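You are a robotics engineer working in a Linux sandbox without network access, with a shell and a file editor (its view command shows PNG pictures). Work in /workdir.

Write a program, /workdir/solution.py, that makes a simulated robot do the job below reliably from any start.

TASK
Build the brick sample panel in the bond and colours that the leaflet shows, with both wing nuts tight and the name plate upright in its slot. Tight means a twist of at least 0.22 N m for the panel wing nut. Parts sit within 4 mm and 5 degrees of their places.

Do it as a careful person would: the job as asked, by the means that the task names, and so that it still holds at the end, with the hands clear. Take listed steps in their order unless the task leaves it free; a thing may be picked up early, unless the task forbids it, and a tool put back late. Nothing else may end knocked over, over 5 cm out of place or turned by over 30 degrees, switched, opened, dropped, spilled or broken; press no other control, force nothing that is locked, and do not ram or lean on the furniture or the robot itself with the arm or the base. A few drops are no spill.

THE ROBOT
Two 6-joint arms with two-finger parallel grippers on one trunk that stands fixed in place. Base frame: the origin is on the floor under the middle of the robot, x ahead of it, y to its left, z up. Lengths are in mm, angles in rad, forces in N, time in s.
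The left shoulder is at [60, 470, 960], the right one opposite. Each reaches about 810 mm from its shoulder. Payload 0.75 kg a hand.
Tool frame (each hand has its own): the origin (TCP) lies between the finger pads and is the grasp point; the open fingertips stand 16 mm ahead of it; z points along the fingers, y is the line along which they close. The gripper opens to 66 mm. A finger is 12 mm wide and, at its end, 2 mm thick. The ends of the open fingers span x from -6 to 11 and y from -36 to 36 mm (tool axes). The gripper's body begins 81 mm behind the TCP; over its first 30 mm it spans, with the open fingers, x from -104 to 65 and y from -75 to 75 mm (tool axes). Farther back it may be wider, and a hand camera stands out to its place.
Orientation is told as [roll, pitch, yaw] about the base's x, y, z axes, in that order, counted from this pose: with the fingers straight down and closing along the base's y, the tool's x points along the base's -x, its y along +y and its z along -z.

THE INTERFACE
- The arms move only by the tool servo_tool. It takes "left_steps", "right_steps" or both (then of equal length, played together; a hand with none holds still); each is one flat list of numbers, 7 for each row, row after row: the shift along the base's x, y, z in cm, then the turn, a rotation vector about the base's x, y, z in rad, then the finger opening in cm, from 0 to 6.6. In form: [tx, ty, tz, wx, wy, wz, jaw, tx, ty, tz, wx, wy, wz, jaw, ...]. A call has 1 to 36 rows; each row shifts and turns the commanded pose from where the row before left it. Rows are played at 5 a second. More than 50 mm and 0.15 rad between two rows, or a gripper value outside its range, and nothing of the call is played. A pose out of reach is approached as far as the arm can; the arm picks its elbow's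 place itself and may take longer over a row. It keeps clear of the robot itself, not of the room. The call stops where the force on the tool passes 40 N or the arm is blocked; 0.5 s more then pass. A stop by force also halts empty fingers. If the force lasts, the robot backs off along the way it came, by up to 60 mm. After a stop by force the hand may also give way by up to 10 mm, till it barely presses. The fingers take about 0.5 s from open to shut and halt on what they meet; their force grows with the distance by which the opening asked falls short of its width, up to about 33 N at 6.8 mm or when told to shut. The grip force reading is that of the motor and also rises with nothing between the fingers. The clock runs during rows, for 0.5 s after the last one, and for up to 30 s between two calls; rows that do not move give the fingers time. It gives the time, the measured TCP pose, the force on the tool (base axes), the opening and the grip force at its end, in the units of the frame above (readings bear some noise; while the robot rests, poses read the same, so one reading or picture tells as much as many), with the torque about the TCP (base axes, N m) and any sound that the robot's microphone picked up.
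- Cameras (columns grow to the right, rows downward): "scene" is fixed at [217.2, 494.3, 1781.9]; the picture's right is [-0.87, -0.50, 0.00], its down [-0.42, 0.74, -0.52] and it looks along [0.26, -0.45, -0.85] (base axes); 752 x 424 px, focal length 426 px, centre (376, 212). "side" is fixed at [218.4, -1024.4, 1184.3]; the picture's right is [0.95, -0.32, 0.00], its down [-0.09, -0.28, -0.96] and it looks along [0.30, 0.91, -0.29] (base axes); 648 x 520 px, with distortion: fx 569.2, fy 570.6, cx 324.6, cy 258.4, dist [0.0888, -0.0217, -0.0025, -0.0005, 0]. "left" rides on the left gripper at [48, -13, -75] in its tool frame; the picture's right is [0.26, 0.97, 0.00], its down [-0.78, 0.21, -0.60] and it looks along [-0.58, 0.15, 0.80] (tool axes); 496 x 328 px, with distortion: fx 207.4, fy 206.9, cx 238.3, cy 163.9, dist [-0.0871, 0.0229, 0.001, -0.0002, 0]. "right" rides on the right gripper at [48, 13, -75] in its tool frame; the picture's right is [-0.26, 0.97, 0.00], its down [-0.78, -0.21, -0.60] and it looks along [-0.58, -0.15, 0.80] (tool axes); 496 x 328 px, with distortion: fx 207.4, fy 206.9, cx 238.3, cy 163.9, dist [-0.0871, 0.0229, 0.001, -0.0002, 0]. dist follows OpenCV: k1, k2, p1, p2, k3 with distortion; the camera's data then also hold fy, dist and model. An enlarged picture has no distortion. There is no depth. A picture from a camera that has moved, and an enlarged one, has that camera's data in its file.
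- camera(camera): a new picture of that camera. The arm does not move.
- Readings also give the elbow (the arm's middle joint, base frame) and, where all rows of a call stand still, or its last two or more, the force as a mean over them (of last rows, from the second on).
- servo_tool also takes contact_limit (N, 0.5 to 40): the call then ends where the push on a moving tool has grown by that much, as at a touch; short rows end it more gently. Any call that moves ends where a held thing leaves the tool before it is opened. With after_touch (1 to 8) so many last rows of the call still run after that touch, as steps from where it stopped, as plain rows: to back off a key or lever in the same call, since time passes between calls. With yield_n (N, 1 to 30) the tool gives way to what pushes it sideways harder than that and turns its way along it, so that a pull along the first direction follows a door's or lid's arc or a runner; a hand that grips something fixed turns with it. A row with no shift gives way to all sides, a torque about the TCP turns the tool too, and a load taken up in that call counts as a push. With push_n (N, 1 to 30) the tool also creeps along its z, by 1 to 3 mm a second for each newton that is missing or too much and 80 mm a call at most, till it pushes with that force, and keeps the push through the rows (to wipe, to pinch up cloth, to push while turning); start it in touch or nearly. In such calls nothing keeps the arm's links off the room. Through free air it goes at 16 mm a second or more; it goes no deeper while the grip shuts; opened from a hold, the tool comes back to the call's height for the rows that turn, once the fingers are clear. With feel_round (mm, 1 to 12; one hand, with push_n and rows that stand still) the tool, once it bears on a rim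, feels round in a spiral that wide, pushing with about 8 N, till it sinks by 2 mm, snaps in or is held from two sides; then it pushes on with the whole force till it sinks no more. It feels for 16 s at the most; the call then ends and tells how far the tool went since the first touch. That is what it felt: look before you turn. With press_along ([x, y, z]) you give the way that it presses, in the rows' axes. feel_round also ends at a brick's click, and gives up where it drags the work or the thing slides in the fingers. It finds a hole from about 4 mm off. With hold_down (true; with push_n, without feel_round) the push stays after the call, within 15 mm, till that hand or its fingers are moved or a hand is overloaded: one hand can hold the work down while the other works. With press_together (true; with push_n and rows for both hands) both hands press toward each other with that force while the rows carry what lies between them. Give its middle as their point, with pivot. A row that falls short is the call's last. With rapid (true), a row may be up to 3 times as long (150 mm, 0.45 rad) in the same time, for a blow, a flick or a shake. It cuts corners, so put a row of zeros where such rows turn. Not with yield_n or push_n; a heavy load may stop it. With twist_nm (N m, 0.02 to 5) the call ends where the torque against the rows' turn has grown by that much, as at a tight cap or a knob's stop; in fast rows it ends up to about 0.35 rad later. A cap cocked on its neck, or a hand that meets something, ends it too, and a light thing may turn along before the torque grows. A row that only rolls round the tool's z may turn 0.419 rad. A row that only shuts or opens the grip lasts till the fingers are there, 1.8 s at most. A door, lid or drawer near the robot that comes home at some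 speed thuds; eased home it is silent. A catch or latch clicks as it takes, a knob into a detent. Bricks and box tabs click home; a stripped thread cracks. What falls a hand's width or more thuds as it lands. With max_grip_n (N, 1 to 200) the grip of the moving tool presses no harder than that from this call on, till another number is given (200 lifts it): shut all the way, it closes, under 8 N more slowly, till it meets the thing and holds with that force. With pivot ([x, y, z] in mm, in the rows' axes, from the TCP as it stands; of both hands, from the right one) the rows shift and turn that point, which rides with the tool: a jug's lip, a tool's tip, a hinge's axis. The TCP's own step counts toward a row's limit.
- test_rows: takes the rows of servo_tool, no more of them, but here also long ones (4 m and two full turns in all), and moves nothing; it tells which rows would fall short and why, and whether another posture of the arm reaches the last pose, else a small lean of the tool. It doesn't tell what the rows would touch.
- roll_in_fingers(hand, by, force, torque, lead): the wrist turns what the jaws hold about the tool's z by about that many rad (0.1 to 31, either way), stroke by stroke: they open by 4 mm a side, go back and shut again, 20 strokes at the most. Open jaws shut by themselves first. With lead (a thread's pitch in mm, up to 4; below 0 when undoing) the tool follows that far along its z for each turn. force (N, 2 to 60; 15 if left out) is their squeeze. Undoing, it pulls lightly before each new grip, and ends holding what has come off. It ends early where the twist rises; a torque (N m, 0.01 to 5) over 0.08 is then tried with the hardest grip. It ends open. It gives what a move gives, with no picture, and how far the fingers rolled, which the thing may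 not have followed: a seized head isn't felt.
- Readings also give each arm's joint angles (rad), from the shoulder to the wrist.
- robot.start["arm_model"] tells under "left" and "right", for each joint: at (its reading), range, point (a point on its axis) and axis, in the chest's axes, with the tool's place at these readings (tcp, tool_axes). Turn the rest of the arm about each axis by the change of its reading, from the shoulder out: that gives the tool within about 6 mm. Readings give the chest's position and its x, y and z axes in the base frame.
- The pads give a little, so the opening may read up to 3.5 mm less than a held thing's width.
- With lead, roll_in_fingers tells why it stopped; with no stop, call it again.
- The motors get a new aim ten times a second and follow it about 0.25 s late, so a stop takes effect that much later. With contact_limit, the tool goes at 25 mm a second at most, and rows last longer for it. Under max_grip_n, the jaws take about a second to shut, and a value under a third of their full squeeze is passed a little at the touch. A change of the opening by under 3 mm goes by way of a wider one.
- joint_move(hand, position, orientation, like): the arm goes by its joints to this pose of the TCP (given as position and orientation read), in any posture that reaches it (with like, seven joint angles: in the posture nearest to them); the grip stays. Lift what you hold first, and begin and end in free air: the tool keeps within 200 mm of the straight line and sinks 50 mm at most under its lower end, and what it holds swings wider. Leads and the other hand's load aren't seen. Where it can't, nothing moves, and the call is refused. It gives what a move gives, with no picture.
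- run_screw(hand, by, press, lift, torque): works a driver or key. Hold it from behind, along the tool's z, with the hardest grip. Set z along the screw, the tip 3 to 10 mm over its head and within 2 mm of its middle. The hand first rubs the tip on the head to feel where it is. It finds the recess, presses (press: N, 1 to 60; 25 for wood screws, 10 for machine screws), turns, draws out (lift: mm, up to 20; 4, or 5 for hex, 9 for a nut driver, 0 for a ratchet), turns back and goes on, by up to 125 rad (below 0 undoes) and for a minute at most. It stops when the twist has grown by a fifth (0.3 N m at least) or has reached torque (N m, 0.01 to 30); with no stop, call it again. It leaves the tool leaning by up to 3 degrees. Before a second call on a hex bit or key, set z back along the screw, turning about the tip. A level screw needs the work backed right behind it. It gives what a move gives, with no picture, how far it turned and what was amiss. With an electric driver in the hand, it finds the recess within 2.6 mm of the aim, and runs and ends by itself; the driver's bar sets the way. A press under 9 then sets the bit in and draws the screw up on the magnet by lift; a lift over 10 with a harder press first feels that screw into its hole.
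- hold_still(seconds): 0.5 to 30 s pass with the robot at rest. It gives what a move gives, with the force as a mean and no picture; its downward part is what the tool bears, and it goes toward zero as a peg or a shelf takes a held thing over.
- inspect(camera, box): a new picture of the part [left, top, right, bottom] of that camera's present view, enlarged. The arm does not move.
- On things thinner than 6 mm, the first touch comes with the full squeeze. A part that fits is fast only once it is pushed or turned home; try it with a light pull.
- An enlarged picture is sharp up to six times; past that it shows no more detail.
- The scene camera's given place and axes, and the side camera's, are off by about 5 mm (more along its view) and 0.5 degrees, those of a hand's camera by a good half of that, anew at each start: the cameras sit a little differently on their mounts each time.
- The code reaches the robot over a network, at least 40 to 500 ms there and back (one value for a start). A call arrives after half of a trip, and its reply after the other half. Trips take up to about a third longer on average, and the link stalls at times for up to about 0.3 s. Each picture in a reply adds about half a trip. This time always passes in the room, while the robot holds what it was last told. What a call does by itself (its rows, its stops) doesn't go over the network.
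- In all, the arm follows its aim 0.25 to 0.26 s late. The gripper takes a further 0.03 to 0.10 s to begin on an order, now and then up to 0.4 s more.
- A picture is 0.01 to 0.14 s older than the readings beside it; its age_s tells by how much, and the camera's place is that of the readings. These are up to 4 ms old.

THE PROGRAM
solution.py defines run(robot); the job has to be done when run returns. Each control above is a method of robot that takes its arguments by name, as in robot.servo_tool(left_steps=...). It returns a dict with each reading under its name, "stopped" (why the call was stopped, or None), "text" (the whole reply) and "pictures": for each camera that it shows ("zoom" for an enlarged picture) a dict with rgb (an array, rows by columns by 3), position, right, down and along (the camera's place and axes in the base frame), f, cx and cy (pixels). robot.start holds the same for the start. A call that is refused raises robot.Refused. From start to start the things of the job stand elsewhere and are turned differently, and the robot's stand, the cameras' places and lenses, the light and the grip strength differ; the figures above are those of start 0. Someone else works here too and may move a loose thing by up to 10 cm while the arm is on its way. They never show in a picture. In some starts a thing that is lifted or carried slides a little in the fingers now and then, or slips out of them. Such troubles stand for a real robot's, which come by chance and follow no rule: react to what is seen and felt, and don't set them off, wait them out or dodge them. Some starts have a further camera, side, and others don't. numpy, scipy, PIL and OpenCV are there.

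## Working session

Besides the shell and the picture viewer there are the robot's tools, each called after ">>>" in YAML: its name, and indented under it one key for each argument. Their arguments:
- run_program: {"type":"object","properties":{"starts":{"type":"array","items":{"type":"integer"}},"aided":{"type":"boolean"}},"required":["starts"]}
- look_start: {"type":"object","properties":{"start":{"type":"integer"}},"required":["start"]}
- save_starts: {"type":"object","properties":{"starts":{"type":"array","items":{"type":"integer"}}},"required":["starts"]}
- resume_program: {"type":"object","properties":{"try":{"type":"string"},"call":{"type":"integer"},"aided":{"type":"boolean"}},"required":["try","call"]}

Start 0 reads:
time: 0.0
left_position: [277.7, 78.6, 1083.1]
left_orientation: [0.014, 0.007, -0.005]
left_force: [-0.8, 0.1, 0.2]
left_wrist_torque: [0.01, 0.01, -0.01]
left_finger_gap: 66.0
left_gripper_force: 0.1
left_joint angles: [1.063, 0.344, 0.0, 1.025, 0.0, 1.789, 1.058]
left_elbow: [136.0, 334.0, 1221.8]
right_position: [286.2, -208.5, 1134.7]
right_orientation: [-0.009, 0.009, 0.003]
right_force: [-0.1, -0.1, 0.1]
right_wrist_torque: [0.01, 0.02, 0.0]
right_finger_gap: 65.8
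right_gripper_force: 0.1
right_joint angles: [0.857, -0.007, 0.0, 1.328, 0.002, 1.833, 0.853]
right_elbow: [99.7, -425.8, 1261.0]
chest position: [0.0, 0.0, 960.1]
chest axes: [[1.0, 0.0, 0.0], [0.0, 1.0, 0.0], [0.0, 0.0, 1.0]]
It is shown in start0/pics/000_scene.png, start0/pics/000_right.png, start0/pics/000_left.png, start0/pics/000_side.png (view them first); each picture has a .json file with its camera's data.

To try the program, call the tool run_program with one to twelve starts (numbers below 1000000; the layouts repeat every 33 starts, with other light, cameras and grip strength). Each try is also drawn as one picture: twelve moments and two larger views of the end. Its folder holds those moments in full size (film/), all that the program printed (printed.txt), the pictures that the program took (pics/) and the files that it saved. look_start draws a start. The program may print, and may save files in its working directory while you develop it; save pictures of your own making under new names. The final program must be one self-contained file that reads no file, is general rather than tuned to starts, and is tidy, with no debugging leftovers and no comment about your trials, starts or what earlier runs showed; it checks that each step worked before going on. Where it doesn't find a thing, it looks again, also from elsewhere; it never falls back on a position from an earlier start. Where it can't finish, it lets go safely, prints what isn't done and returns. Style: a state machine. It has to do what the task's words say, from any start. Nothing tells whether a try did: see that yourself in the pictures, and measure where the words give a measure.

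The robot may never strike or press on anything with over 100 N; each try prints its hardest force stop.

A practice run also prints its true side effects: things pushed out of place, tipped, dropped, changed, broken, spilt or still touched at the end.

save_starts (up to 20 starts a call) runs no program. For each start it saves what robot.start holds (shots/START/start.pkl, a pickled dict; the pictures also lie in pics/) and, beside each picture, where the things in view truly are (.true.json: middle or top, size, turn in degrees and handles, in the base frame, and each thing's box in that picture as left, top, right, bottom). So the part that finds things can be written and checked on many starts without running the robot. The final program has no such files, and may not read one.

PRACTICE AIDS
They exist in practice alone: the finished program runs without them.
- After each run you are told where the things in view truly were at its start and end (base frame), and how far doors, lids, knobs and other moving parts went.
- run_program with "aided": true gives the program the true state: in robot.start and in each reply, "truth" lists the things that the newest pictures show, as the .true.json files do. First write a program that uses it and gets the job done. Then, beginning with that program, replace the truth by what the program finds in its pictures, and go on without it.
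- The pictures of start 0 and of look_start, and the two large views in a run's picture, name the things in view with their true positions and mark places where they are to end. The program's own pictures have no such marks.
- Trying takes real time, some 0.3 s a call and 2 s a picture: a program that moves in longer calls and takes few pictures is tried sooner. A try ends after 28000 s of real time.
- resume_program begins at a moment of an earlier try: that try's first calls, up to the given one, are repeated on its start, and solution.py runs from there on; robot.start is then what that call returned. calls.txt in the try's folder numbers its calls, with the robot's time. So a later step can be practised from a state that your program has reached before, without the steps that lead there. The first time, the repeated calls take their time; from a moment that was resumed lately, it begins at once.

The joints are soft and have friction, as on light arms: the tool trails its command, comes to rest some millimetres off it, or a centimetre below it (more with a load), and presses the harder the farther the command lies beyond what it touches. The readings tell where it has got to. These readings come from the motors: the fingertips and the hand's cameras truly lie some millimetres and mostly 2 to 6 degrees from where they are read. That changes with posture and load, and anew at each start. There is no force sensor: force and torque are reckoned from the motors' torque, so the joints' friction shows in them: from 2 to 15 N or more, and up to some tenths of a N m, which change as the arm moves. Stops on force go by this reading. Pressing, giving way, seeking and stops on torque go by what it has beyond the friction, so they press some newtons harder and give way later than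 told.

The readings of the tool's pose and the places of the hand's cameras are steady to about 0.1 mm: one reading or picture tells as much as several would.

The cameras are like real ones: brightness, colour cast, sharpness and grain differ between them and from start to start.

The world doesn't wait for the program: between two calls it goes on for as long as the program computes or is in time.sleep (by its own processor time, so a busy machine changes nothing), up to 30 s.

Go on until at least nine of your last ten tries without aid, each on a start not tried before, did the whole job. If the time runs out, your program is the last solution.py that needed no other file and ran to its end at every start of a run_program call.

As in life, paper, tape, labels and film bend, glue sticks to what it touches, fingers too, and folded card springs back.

```bash
cd /workdir; ls -laR . | head -60; cat start0/pics/*.json | head -150; nproc; free -g; python3 -V
```

```text
.:
total 16
drwxr-xr-x  4 agent agent 4096 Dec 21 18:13 .
drwxr-xr-x 22 root  root  4096 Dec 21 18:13 ..
drwxr-xr-x  2 agent agent 4096 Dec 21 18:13 pics
drwxr-xr-x  3 agent agent 4096 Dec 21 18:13 start0

./pics:
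total 8
drwxr-xr-x 2 agent agent 4096 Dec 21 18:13 .
drwxr-xr-x 4 agent agent 4096 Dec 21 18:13 ..

./start0:
total 12
drwxr-xr-x 3 agent agent 4096 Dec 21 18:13 .
drwxr-xr-x 4 agent agent 4096 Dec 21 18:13 ..
drwxr-xr-x 2 agent agent 4096 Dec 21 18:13 pics

./start0/pics:
total 1472
drwxr-xr-x 2 agent agent   4096 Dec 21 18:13 .
drwxr-xr-x 3 agent agent   4096 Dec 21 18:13 ..
-rw-r--r-- 1 agent agent    272 Jan  1  1970 000_left.json
-rw-r--r-- 1 agent agent 235827 Jan  1  1970 000_left.png
-rw-r--r-- 1 agent agent    275 Jan  1  1970 000_right.json
-rw-r--r-- 1 agent agent 243554 Jan  1  1970 000_right.png
-rw-r--r-- 1 agent agent    196 Jan  1  1970 000_scene.json
-rw-r--r-- 1 agent agent 552758 Jan  1  1970 000_scene.png
-rw-r--r-- 1 agent agent    278 Jan  1  1970 000_side.json
-rw-r--r-- 1 agent agent 444165 Jan  1  1970 000_side.png
{"position": [230.7, 64.2, 1157.3], "right": [-0.2509, 0.9679, 0.0142], "down": [0.7816, 0.194, 0.5929], "along": [0.5711, 0.1599, -0.8052], "f": 207.4, "cx": 238.3, "cy": 163.9, "fy": 206.9, "dist": [-0.0871, 0.0229, 0.001, -0.0002, 0], "model": "radial", "age_s": 0.055}{"position": [238.7, -193.8, 1209.9], "right": [0.2535, 0.9672, -0.012], "down": [0.7821, -0.1976, 0.591], "along": [0.5692, -0.1592, -0.8066], "f": 207.4, "cx": 238.3, "cy": 163.9, "fy": 206.9, "dist": [-0.0871, 0.0229, 0.001, -0.0002, 0], "model": "radial", "age_s": 0.029}{"position": [217.2, 494.3, 1781.9], "right": [-0.8682, -0.4963, 0.0], "down": [-0.4238, 0.7413, -0.5204], "along": [0.2583, -0.4518, -0.8539], "f": 425.8, "cx": 376.0, "cy": 212.0, "age_s": 0.05}{"position": [218.4, -1024.4, 1184.3], "right": [0.9489, -0.3155, 0.0], "down": [-0.0922, -0.2773, -0.9564], "along": [0.3017, 0.9075, -0.2922], "f": 569.2, "cx": 324.6, "cy": 258.4, "fy": 570.6, "dist": [0.0888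, -0.0217, -0.0025, -0.0005, 0], "model": "radial", "age_s": 0.088}2
               total        used        free      shared  buff/cache   available
Mem:               3           0           3           0           0           3
Swap:              0           0           0
Python 3.13.15
```

View /workdir/start0/pics/000_scene.png

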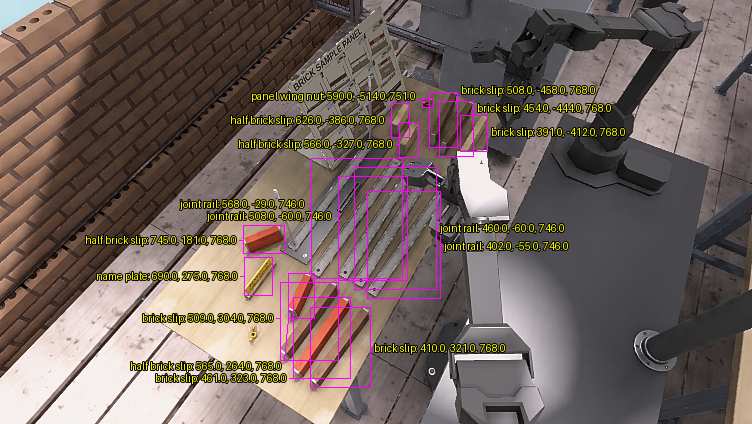

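View /workdir/start0/pics/000_right.png

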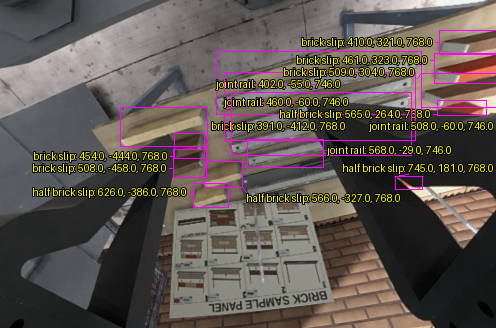

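View /workdir/start0/pics/000_left.png

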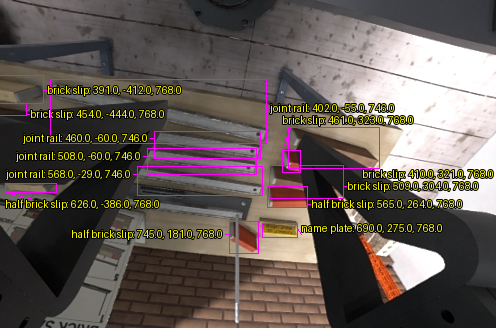

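View /workdir/start0/pics/000_side.png

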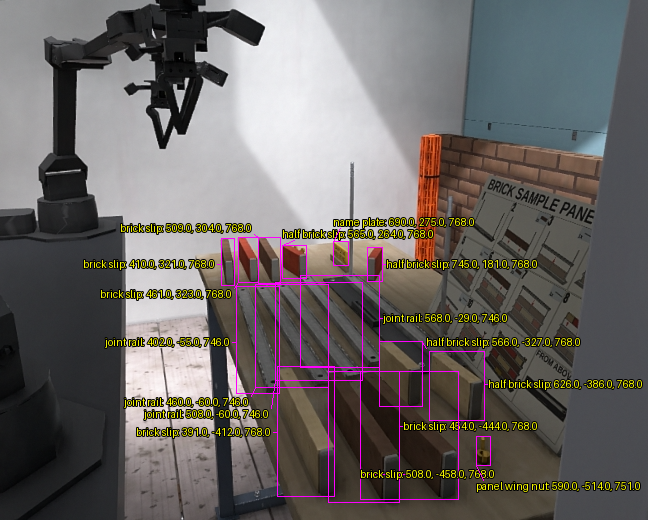

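>>> save_starts:
  starts: [0,1,2,3,4,5,6,7,8,9,10,11,12,13,14,15,16,17,18,19]

```text
shots/0: start.pkl, pics/000_scene.true.json, pics/000_right.true.json, pics/000_left.true.json, pics/000_side.true.json
shots/1: start.pkl, pics/000_scene.true.json, pics/000_right.true.json, pics/000_left.true.json, pics/000_side.true.json
shots/2: start.pkl, pics/000_scene.true.json, pics/000_right.true.json, pics/000_left.true.json, pics/000_side.true.json
shots/3: start.pkl, pics/000_scene.true.json, pics/000_right.true.json, pics/000_left.true.json, pics/000_side.true.json
shots/4: start.pkl, pics/000_scene.true.json, pics/000_right.true.json, pics/000_left.true.json, pics/000_side.true.json
shots/5: start.pkl, pics/000_scene.true.json, pics/000_right.true.json, pics/000_left.true.json, pics/000_side.true.json
shots/6: start.pkl, pics/000_scene.true.json, pics/000_right.true.json, pics/000_left.true.json, pics/000_side.true.json
shots/7: start.pkl, pics/000_scene.true.json, pics/000_right.true.json, pics/000_left.true.json, pics/000_side.true.json
shots/8: start.pkl, pics/000_scene.true.json, pics/000_right.true.json, pics/000_left.true.json, pics/000_side.true.json
shots/9: start.pkl, pics/000_scene.true.json, pics/000_right.true.json, pics/000_left.true.json, pics/000_side.true.json
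shots/10: start.pkl, pics/000_scene.true.json, pics/000_right.true.json, pics/000_left.true.json, pics/000_side.true.json
shots/11: start.pkl, pics/000_scene.true.json, pics/000_right.true.json, pics/000_left.true.json, pics/000_side.true.json
shots/12: start.pkl, pics/000_scene.true.json, pics/000_right.true.json, pics/000_left.true.json, pics/000_side.true.json
shots/13: start.pkl, pics/000_scene.true.json, pics/000_right.true.json, pics/000_left.true.json, pics/000_side.true.json
shots/14: start.pkl, pics/000_scene.true.json, pics/000_right.true.json, pics/000_left.true.json, pics/000_side.true.json
shots/15: start.pkl, pics/000_scene.true.json, pics/000_right.true.json, pics/000_left.true.json, pics/000_side.true.json
shots/16: start.pkl, pics/000_scene.true.json, pics/000_right.true.json, pics/000_left.true.json, pics/000_side.true.json
shots/17: start.pkl, pics/000_scene.true.json, pics/000_right.true.json, pics/000_left.true.json, pics/000_side.true.json
shots/18: start.pkl, pics/000_scene.true.json, pics/000_right.true.json, pics/000_left.true.json, pics/000_side.true.json
shots/19: start.pkl, pics/000_scene.true.json, pics/000_right.true.json, pics/000_left.true.json, pics/000_side.true.json
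```

>>> look_start:
  start: 1

```text
time: 0.0
left_position: [271.5, 99.7, 1083.2]
left_orientation: [0.012, 0.009, -0.002]
left_force: [0.6, -0.3, -0.3]
left_wrist_torque: [0.0, 0.01, -0.01]
left_finger_gap: 66.1
left_gripper_force: 0.1
left_joint angles: [1.051, 0.253, 0.0, 1.157, 0.002, 1.745, 1.049]
left_elbow: [127.2, 354.8, 1234.9]
right_position: [261.7, -122.3, 1121.2]
right_orientation: [-0.012, 0.004, 0.003]
right_force: [0.0, -0.4, 0.1]
right_wrist_torque: [0.06, 0.01, 0.02]
right_finger_gap: 66.1
right_gripper_force: 0.0
right_joint angles: [1.047, 0.188, 0.0, 1.121, -0.002, 1.847, 1.042]
right_elbow: [117.7, -371.1, 1244.9]
chest position: [-0.0, -0.0, 959.9]
chest axes: [[1.0, 0.0, 0.0], [0.0, 1.0, 0.0], [0.0, 0.0, 1.0]]
pictures: runs/002_start1/pics/000_scene.png, runs/002_start1/pics/000_right.png, runs/002_start1/pics/000_left.png, runs/002_start1/pics/000_side.png
```

```bash
cd /workdir; ls shots/0 shots/0/pics; cat shots/0/pics/000_scene.true.json; echo; python3 -c "
import pickle
d=pickle.load(open('shots/0/start.pkl','rb'))
for k,v in d.items():
    if k=='pictures':
        for c,p in v.items(): print(c,{a:(b.shape if hasattr(b,'shape') else b) for a,b in p.items()})
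    else: print(k,':',v)
"; pip list 2>/dev/null
```

```text
shots/0:
pics
start.pkl

shots/0/pics:
000_left.json
000_left.png
000_left.true.json
000_right.json
000_right.png
000_right.true.json
000_scene.json
000_scene.png
000_scene.true.json
000_side.json
000_side.png
000_side.true.json
{"time_s": 0.0, "things": [{"name": "brick slip", "centre": [410.0, 321.0, 768.0], "size": [203.0, 20.0, 57.0], "yaw": -96.0, "tilt": 0, "foot_top_z": [740.0, 797.0], "box": [310, 307, 370, 387]}, {"name": "brick slip", "centre": [454.0, -444.0, 768.0], "size": [203.0, 20.0, 57.0], "yaw": -91.0, "tilt": 0, "foot_top_z": [740.0, 797.0], "box": [439, 101, 473, 156]}, {"name": "joint rail", "centre": [402.0, -55.0, 746.0], "size": [445.0, 27.0, 13.0], "yaw": -94.0, "tilt": 0, "foot_top_z": [740.0, 753.0], "box": [367, 191, 440, 298]}, {"name": "half brick slip", "centre": [565.0, 264.0, 768.0], "size": [102.0, 20.0, 57.0], "yaw": -80.0, "tilt": 0, "foot_top_z": [740.0, 797.0], "box": [288, 273, 314, 318]}, {"name": "brick slip", "centre": [391.0, -412.0, 768.0], "size": [203.0, 20.0, 57.0], "yaw": -91.0, "tilt": 0, "foot_top_z": [740.0, 797.0], "box": [460, 115, 487, 151]}, {"name": "half brick slip", "centre": [745.0, 181.0, 768.0], "size": [102.0, 20.0, 57.0], "yaw": -124.0, "tilt": 0, "foot_top_z": [740.0, 797.0], "box": [243, 225, 284, 253]}, {"name": "joint rail", "centre": [460.0, -60.0, 746.0], "size": [445.0, 27.0, 13.0], "yaw": -90.0, "tilt": 0, "foot_top_z": [740.0, 753.0], "box": [354, 167, 436, 289]}, {"name": "brick slip", "centre": [509.0, 304.0, 768.0], "size": [203.0, 20.0, 57.0], "yaw": -94.0, "tilt": 0, "foot_top_z": [740.0, 797.0], "box": [280, 282, 338, 360]}, {"name": "brick slip", "centre": [508.0, -458.0, 768.0], "size": [203.0, 20.0, 57.0], "yaw": -85.0, "tilt": 0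, "foot_top_z": [740.0, 797.0], "box": [429, 92, 457, 147]}, {"name": "joint rail", "centre": [508.0, -60.0, 746.0], "size": [445.0, 27.0, 13.0], "yaw": -90.0, "tilt": 0, "foot_top_z": [740.0, 753.0], "box": [338, 176, 407, 280]}, {"name": "half brick slip", "centre": [566.0, -327.0, 768.0], "size": [102.0, 20.0, 57.0], "yaw": -87.0, "tilt": 0, "foot_top_z": [740.0, 797.0], "box": [399, 122, 418, 157]}, {"name": "brick slip", "centre": [461.0, 323.0, 768.0], "size": [203.0, 20.0, 57.0], "yaw": -93.0, "tilt": 0, "foot_top_z": [740.0, 797.0], "box": [293, 297, 350, 378]}, {"name": "half brick slip", "centre": [626.0, -386.0, 768.0], "size": [102.0, 20.0, 57.0], "yaw": -85.0, "tilt": 0, "foot_top_z": [740.0, 797.0], "box": [391, 103, 409, 137]}, {"name": "joint rail", "centre": [568.0, -29.0, 746.0], "size": [445.0, 27.0, 13.0], "yaw": -91.0, "tilt": 0, "foot_top_z": [740.0, 753.0], "box": [311, 158, 402, 278]}, {"name": "name plate", "centre": [690.0, 275.0, 768.0], "size": [100.0, 4.0, 46.0], "yaw": -90.0, "tilt": 0, "foot_top_z": [745.0, 791.0], "box": [244, 257, 272, 295]}, {"name": "panel wing nut", "centre": [590.0, -514.0, 751.0], "size": [40.0, 16.0, 23.0], "yaw": -119.0, "tilt": 0, "foot_top_z": [740.0, 763.0], "box": [422, 98, 433, 107]}]}
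stopped : None
text : time: 0.0
left_position: [277.7, 78.6, 1083.1]
left_orientation: [0.014, 0.007, -0.005]
left_force: [-0.8, 0.1, 0.2]
left_wrist_torque: [0.01, 0.01, -0.01]
left_finger_gap: 66.0
left_gripper_force: 0.1
left_joint angles: [1.063, 0.344, 0.0, 1.025, 0.0, 1.789, 1.058]
left_elbow: [136.0, 334.0, 1221.8]
right_position: [286.2, -208.5, 1134.7]
right_orientation: [-0.009, 0.009, 0.003]
right_force: [-0.1, -0.1, 0.1]
right_wrist_torque: [0.01, 0.02, 0.0]
right_finger_gap: 65.8
right_gripper_force: 0.1
right_joint angles: [0.857, -0.007, 0.0, 1.328, 0.002, 1.833, 0.853]
right_elbow: [99.7, -425.8, 1261.0]
chest position: [0.0, 0.0, 960.1]
chest axes: [[1.0, 0.0, 0.0], [0.0, 1.0, 0.0], [0.0, 0.0, 1.0]]
time : 0.0
left_position : [277.7, 78.6, 1083.1]
left_orientation : [0.014, 0.007, -0.005]
left_force : [-0.8, 0.1, 0.2]
left_wrist_torque : [0.01, 0.01, -0.01]
left_finger_gap : 66.0
left_gripper_force : 0.1
left_joint angles : [1.063, 0.344, 0.0, 1.025, 0.0, 1.789, 1.058]
left_elbow : [136.0, 334.0, 1221.8]
right_position : [286.2, -208.5, 1134.7]
right_orientation : [-0.009, 0.009, 0.003]
right_force : [-0.1, -0.1, 0.1]
right_wrist_torque : [0.01, 0.02, 0.0]
right_finger_gap : 65.8
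right_gripper_force : 0.1
right_joint angles : [0.857, -0.007, 0.0, 1.328, 0.002, 1.833, 0.853]
right_elbow : [99.7, -425.8, 1261.0]
chest position : [0.0, 0.0, 960.1]
chest axes : [[1.0, 0.0, 0.0], [0.0, 1.0, 0.0], [0.0, 0.0, 1.0]]
scene {'position': (3,), 'right': (3,), 'down': (3,), 'along': (3,), 'f': 425.8, 'cx': 376.0, 'cy': 212.0, 'age_s': 0.05, 'rgb': (424, 752, 3)}
right {'position': (3,), 'right': (3,), 'down': (3,), 'along': (3,), 'f': 207.4, 'cx': 238.3, 'cy': 163.9, 'fy': 206.9, 'dist': (5,), 'model': 'radial', 'age_s': 0.029, 'rgb': (328, 496, 3)}
left {'position': (3,), 'right': (3,), 'down': (3,), 'along': (3,), 'f': 207.4, 'cx': 238.3, 'cy': 163.9, 'fy': 206.9, 'dist': (5,), 'model': 'radial', 'age_s': 0.055, 'rgb': (328, 496, 3)}
side {'position': (3,), 'right': (3,), 'down': (3,), 'along': (3,), 'f': 569.2, 'cx': 324.6, 'cy': 258.4, 'fy': 570.6, 'dist': (5,), 'model': 'radial', 'age_s': 0.088, 'rgb': (520, 648, 3)}
arm_model : {'left': {'at': [1.06273, 0.34383, 0.0, 1.02416, 0.00052, 1.78896, 1.05732], 'range': [[-3.05433, 3.05433], [-1.81514, 1.22173], [0.0, 0.0], [0.03491, 3.10669], [-3.05433, 3.05433], [-1.8326, 2.19911], [-3.05433, 3.05433]], 'point': [[60.0, 470.0, -48.1], [60.0, 470.0, 0.0], [60.0, 470.0, 0.0], [136.5, 332.7, 262.4], [231.8, 161.5, 302.6], [279.4, 75.9, 322.8], [278.6, 77.3, 218.0]], 'axis': [[0.0, 0.0, -1.0], [0.8737, 0.4865, 0.0], [0.0, 0.0, 0.0], [0.8737, 0.4865, 0.0], [-0.4765, 0.8558, -0.2013], [0.8737, 0.4864, -0.0006], [0.008, -0.0133, 0.9999]], 'slides': [False, False, False, False, False, False, False], 'tcp': [277.9, 78.6, 123.0], 'tool_axes': [[-1.0, 0.0046, 0.0073], [0.0047, 0.9999, 0.0132], [-0.0072, 0.0133, -0.9999]]}, 'right': {'at': [0.85713, -0.00628, 0.0, 1.32837, 0.00105, 1.83277, 0.85399], 'range': [[-3.05433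, 3.05433], [-1.81514, 1.22173], [0.0, 0.0], [0.03491, 3.10669], [-3.05433, 3.05433], [-1.8326, 2.19911], [-3.05433, 3.05433]], 'point': [[60.0, -470.0, -48.0], [60.0, -470.0, 0.0], [60.0, -470.0, 0.0], [97.7, -426.4, 300.4], [224.6, -279.9, 349.6], [288.1, -206.6, 374.2], [287.1, -207.6, 269.5]], 'axis': [[0.0, 0.0, 1.0], [-0.756, 0.6545, 0.0], [0.0, 0.0, 0.0], [-0.756, 0.6545, 0.0], [0.6344, 0.7327, 0.2462], [-0.7562, 0.6544, 0.001], [-0.0094, -0.0093, -0.9999]], 'slides': [False, False, False, False, False, False, False], 'tcp': [286.3, -208.4, 174.5], 'tool_axes': [[-1.0, -0.0027, 0.0086], [-0.0028, 1.0, -0.0092], [-0.0086, -0.0093, -0.9999]]}}
```

View /workdir/runs/002_start1/pics/000_scene.png

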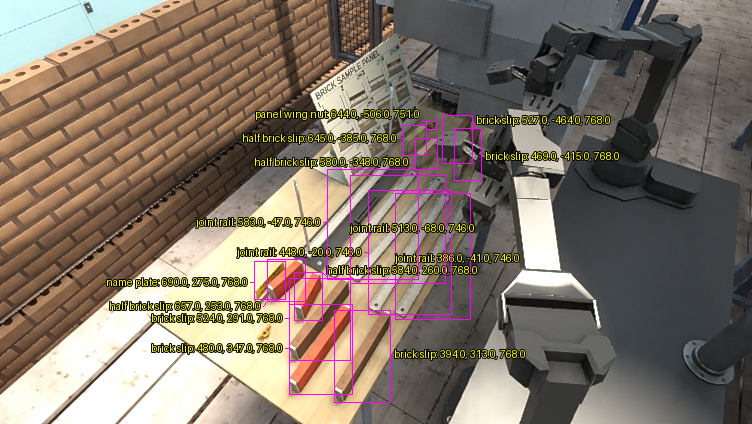

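View /workdir/shots/0/pics/000_scene.png

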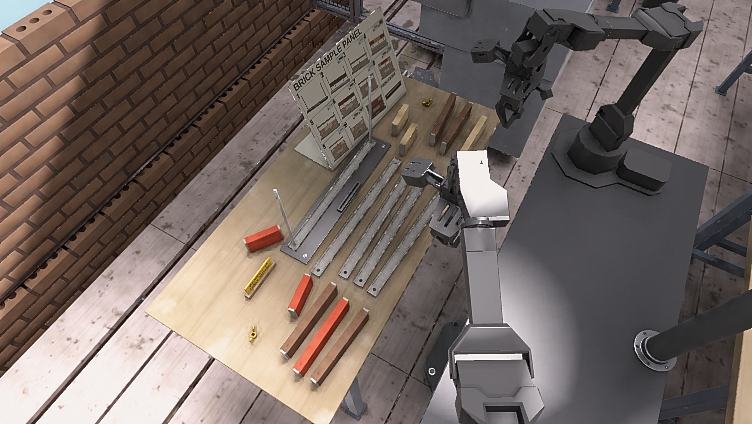

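```bash
cd /workdir; cat > solution.py <<'EOF'
import numpy as np
def run(robot):
    print(robot.start.get("truth"))
    r=robot.inspect(camera="right", box=[160,195,340,325])
    print({k:v for k,v in r['pictures']['zoom'].items() if k!='rgb'}, r['pictures']['zoom']['rgb'].shape)
    print(r['text'])
    robot.inspect(camera="scene", box=[280,5,420,175])
    robot.inspect(camera="scene", box=[230,170,370,300])
    robot.inspect(camera="scene", box=[220,240,380,400])
    robot.inspect(camera="scene", box=[340,80,500,200])
    robot.inspect(camera="side", box=[430,160,610,460])
    robot.inspect(camera="side", box=[270,150,430,350])
    robot.inspect(camera="side", box=[440,420,520,480])
    robot.inspect(camera="left", box=[200,170,320,260])
EOF
```

```text
(no output)
```

>>> run_program:
  starts: [0]
  aided: true

```text
start 0: the program ran to its end; ended at 2 s after 9 calls; force stops 0; side effects: none; picture: runs/003_start0/film.png
truly, at the start (base frame, mm): brick slip middle [410.0, 321.0, 768.0], turned -96.0 degrees; brick slip middle [454.0, -444.0, 768.0], turned -91.0 degrees; joint rail middle [402.0, -55.0, 746.0], turned -94.0 degrees; half brick slip middle [565.0, 264.0, 768.0], turned -80.0 degrees; brick slip middle [391.0, -412.0, 768.0], turned -91.0 degrees; half brick slip middle [745.0, 181.0, 768.0], turned -124.0 degrees; joint rail middle [460.0, -60.0, 746.0], turned -90.0 degrees; brick slip middle [509.0, 304.0, 768.0], turned -94.0 degrees; brick slip middle [508.0, -458.0, 768.0], turned -85.0 degrees; joint rail middle [508.0, -60.0, 746.0], turned -90.0 degrees; half brick slip middle [566.0, -327.0, 768.0], turned -87.0 degrees; brick slip middle [461.0, 323.0, 768.0], turned -93.0 degrees; half brick slip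 middle [626.0, -386.0, 768.0], turned -85.0 degrees; joint rail middle [568.0, -29.0, 746.0], turned -91.0 degrees; name plate middle [690.0, 275.0, 768.0], turned -90.0 degrees; panel wing nut middle [590.0, -514.0, 751.0], turned -119.0 degrees
truly, at the end (base frame, mm): brick slip middle [410.0, 321.0, 768.0], turned -96.0 degrees; brick slip middle [454.0, -444.0, 768.0], turned -91.0 degrees; joint rail middle [402.0, -55.0, 746.0], turned -94.0 degrees; half brick slip middle [565.0, 264.0, 768.0], turned -80.0 degrees; brick slip middle [391.0, -412.0, 768.0], turned -91.0 degrees; half brick slip middle [745.0, 181.0, 768.0], turned -124.0 degrees; joint rail middle [460.0, -60.0, 746.0], turned -90.0 degrees; brick slip middle [509.0, 304.0, 768.0], turned -94.0 degrees; brick slip middle [508.0, -458.0, 768.0], turned -85.0 degrees; joint rail middle [508.0, -60.0, 746.0], turned -90.0 degrees; half brick slip middle [566.0, -327.0, 768.0], turned -87.0 degrees; brick slip middle [461.0, 323.0, 768.0], turned -93.0 degrees; half brick slip middle [626.0, -386.0, 768.0], turned -85.0 degrees; joint rail middle [568.0, -29.0, 746.0], turned -91.0 degrees; name plate middle [690.0, 275.0, 768.0], turned -90.0 degrees; panel wing nut middle [590.0, -514.0, 751.0], turned -119.0 degrees
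.0], 'yaw': -96.0, 'tilt': 0, 'foot_top_z': [740.0, 797.0]}, {'name': 'brick slip', 'centre': [454.0, -444.0, 768.0], 'size': [203.0, 20.0, 57.0], 'yaw': -91.0, 'tilt': 0, 'foot_top_z': [740.0, 797.0]}, {'name': 'joint rail', 'centre': [402.0, -55.0, 746.0], 'size': [445.0, 27.0, 13.0], 'yaw': -94.0, 'tilt': 0, 'foot_top_z': [740.0, 753.0]}, {'name': 'half brick slip', 'centre': [565.0, 264.0, 768.0], 'size': [102.0, 20.0, 57.0], 'yaw': -80.0, 'tilt': 0, 'foot_top_z': [740.0, 797.0]}, {'name': 'brick slip', 'centre': [391.0, -412.0, 768.0], 'size': [203.0, 20.0, 57.0], 'yaw': -91.0, 'tilt': 0, 'foot_top_z': [740.0, 797.0]}, {'name': 'half brick slip', 'centre': [745.0, 181.0, 768.0], 'size': [102.0, 20.0, 57.0], 'yaw': -124.0, 'tilt': 0, 'foot_top_z': [740.0, 797.0]}, {'name': 'joint rail', 'centre': [460.0, -60.0, 746.0], 'size': [445.0, 27.0, 13.0], 'yaw': -90.0, 'tilt': 0, 'foot_top_z': [740.0, 753.0]}, {'name': 'brick slip', 'centre': [509.0, 304.0, 768.0], 'size': [203.0, 20.0, 57.0], 'yaw': -94.0, 'tilt': 0, 'foot_top_z': [740.0, 797.0]}, {'name': 'brick slip', 'centre': [508.0, -458.0, 768.0], 'size': [203.0, 20.0, 57.0], 'yaw': -85.0, 'tilt': 0, 'foot_top_z': [740.0, 797.0]}, {'name': 'joint rail', 'centre': [508.0, -60.0, 746.0], 'size': [445.0, 27.0, 13.0], 'yaw': -90.0, 'tilt': 0, 'foot_top_z': [740.0, 753.0]}, {'name': 'half brick slip', 'centre': [566.0, -327.0, 768.0], 'size': [102.0, 20.0, 57.0], 'yaw': -87.0, 'tilt': 0, 'foot_top_z': [740.0, 797.0]}, {'name': 'brick slip', 'centre': [461.0, 323.0, 768.0], 'size': [203.0, 20.0, 57.0], 'yaw': -93.0, 'tilt': 0, 'foot_top_z': [740.0, 797.0]}, {'name': 'half brick slip', 'centre': [626.0, -386.0, 768.0], 'size': [102.0, 20.0, 57.0], 'yaw': -85.0, 'tilt': 0, 'foot_top_z': [740.0, 797.0]}, {'name': 'joint rail',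 'centre': [568.0, -29.0, 746.0], 'size': [445.0, 27.0, 13.0], 'yaw': -91.0, 'tilt': 0, 'foot_top_z': [740.0, 753.0]}, {'name': 'name plate', 'centre': [690.0, 275.0, 768.0], 'size': [100.0, 4.0, 46.0], 'yaw': -90.0, 'tilt': 0, 'foot_top_z': [745.0, 791.0]}, {'name': 'panel wing nut', 'centre': [590.0, -514.0, 751.0], 'size': [40.0, 16.0, 23.0], 'yaw': -119.0, 'tilt': 0, 'foot_top_z': [740.0, 763.0]}]
{'position': array([ 238.7, -193.8, 1209.9]), 'right': array([ 0.2535,  0.9672, -0.012 ]), 'down': array([ 0.7821, -0.1976,  0.591 ]), 'along': array([ 0.5692, -0.1592, -0.8066]), 'f': 478.7, 'cx': 218.4, 'cy': -72.3, 'age_s': 0.046} (324, 496, 3)
2.31 times; it has an f, cx and cy of its own
```

```bash
cd /workdir; ls -R runs/003_start0; cat runs/003_start0/calls.txt; cat runs/003_start0/printed.txt | cut -c1-300
```

```text
runs/003_start0:
calls.txt
film
film.png
pics
printed.txt
solution.py

runs/003_start0/film:
00_0s.png
01_0s.png
02_0s.png
03_0s.png
04_0s.png
05_0s.png
06_2s.png
07_2s.png
08_2s.png
09_2s.png
10_2s.png
11_2s.png

runs/003_start0/pics:
000_left.json
000_left.png
000_right.json
000_right.png
000_scene.json
000_scene.png
000_side.json
000_side.png
001_zoom.json
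001_zoom.png
002_zoom.json
002_zoom.png
003_zoom.json
003_zoom.png
004_zoom.json
004_zoom.png
005_zoom.json
005_zoom.png
006_zoom.json
006_zoom.png
007_zoom.json
007_zoom.png
008_zoom.json
008_zoom.png
009_zoom.json
009_zoom.png
1 0.1 s inspect
2 0.3 s inspect
3 0.5 s inspect
4 0.6 s inspect
5 0.8 s inspect
6 1.0 s inspect
7 1.2 s inspect
8 1.3 s inspect
9 1.5 s inspect
[{'name': 'brick slip', 'centre': [410.0, 321.0, 768.0], 'size': [203.0, 20.0, 57.0], 'yaw': -96.0, 'tilt': 0, 'foot_top_z': [740.0, 797.0]}, {'name': 'brick slip', 'centre': [454.0, -444.0, 768.0], 'size': [203.0, 20.0, 57.0], 'yaw': -91.0, 'tilt': 0, 'foot_top_z': [740.0, 797.0]}, {'name': 'joint 
{'position': array([ 238.7, -193.8, 1209.9]), 'right': array([ 0.2535,  0.9672, -0.012 ]), 'down': array([ 0.7821, -0.1976,  0.591 ]), 'along': array([ 0.5692, -0.1592, -0.8066]), 'f': 478.7, 'cx': 218.4, 'cy': -72.3, 'age_s': 0.046} (324, 496, 3)
2.31 times; it has an f, cx and cy of its own
```

View /workdir/runs/003_start0/film.png

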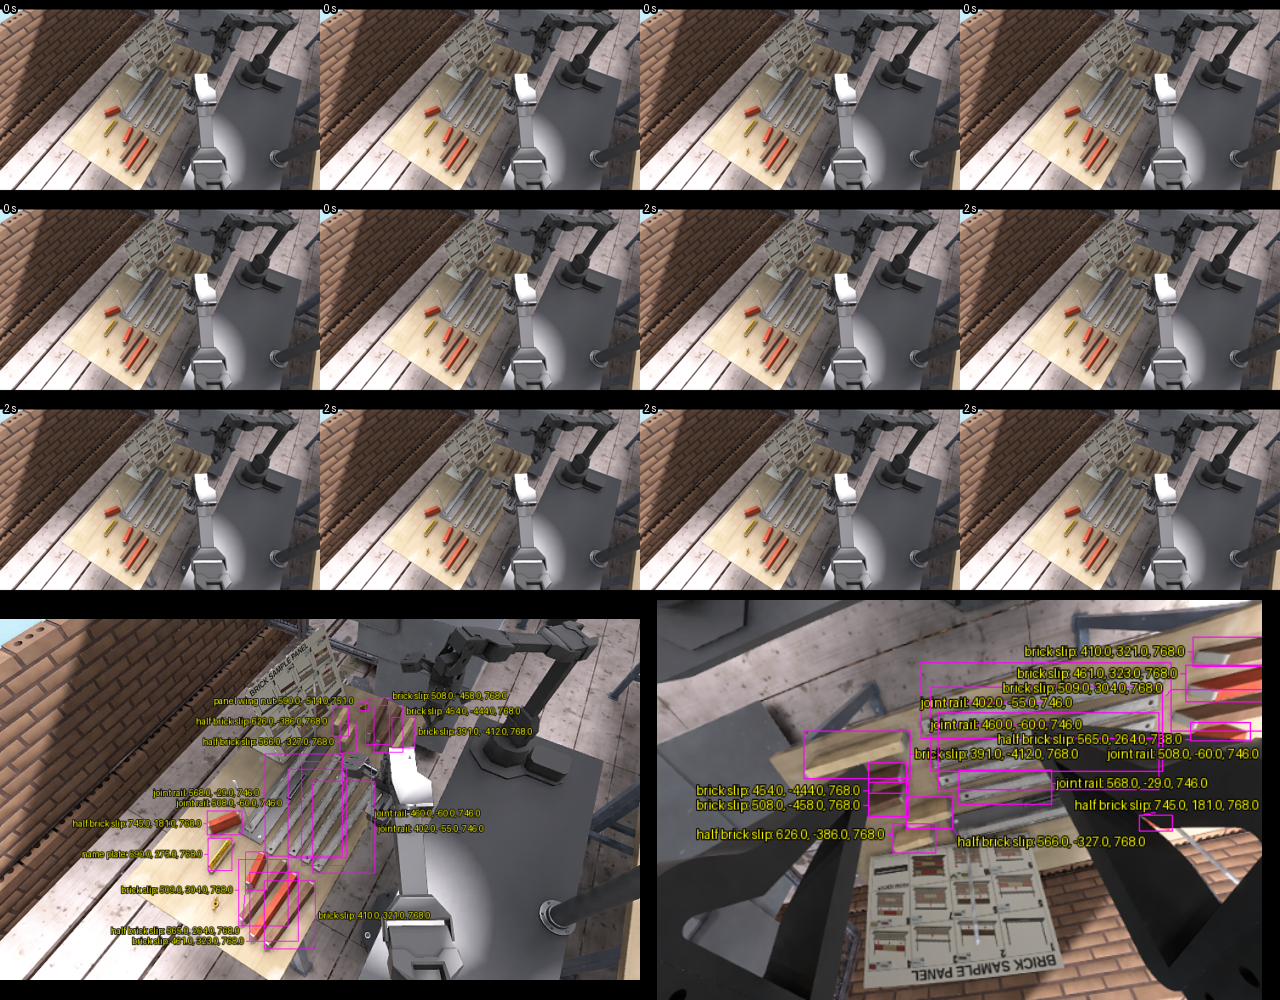

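```bash
cd /workdir; mkdir -p v; cat > mont.py <<'EOF'
import sys, cv2, numpy as np
def mont(files, out, cols=2, scale=1.0, rot=False, label=True):
    ims=[]
    for f in files:
        im=cv2.imread(f) if isinstance(f,str) else f
        if rot: im=im[::-1,::-1].copy()
        if scale!=1: im=cv2.resize(im,None,fx=scale,fy=scale,interpolation=cv2.INTER_CUBIC if scale>1 else cv2.INTER_AREA)
        if label and isinstance(f,str): cv2.putText(im,f.split('/')[-1][:-4],(3,12),0,0.45,(0,255,255),1)
        ims.append(im)
    h=max(i.shape[0] for i in ims); w=max(i.shape[1] for i in ims)
    rows=(len(ims)+cols-1)//cols
    M=np.zeros((rows*h,cols*w,3),np.uint8)
    for k,i in enumerate(ims):
        M[k//cols*h:k//cols*h+i.shape[0],k%cols*w:k%cols*w+i.shape[1]]=i
    cv2.imwrite(out,M)
if __name__=='__main__':
    a=sys.argv
    mont(a[5:],a[1],int(a[2]),float(a[3]),a[4]=='r')
EOF
P=runs/003_start0/pics
python3 mont.py v/a.png 1 2.5 r $P/001_zoom.png
python3 mont.py v/b.png 2 1 n $P/003_zoom.png $P/004_zoom.png $P/005_zoom.png $P/009_zoom.png
python3 mont.py v/c.png 3 1 n $P/006_zoom.png $P/007_zoom.png $P/008_zoom.png; python3 -c "
import cv2,glob
for f in sorted(glob.glob('$P/*zoom.png')): print(f,cv2.imread(f).shape)"
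```

```text
runs/003_start0/pics/001_zoom.png (324, 496, 3)
runs/003_start0/pics/002_zoom.png (424, 752, 3)
runs/003_start0/pics/003_zoom.png (424, 752, 3)
runs/003_start0/pics/004_zoom.png (424, 752, 3)
runs/003_start0/pics/005_zoom.png (424, 752, 3)
runs/003_start0/pics/006_zoom.png (520, 648, 3)
runs/003_start0/pics/007_zoom.png (520, 648, 3)
runs/003_start0/pics/008_zoom.png (520, 648, 3)
runs/003_start0/pics/009_zoom.png (324, 496, 3)
```

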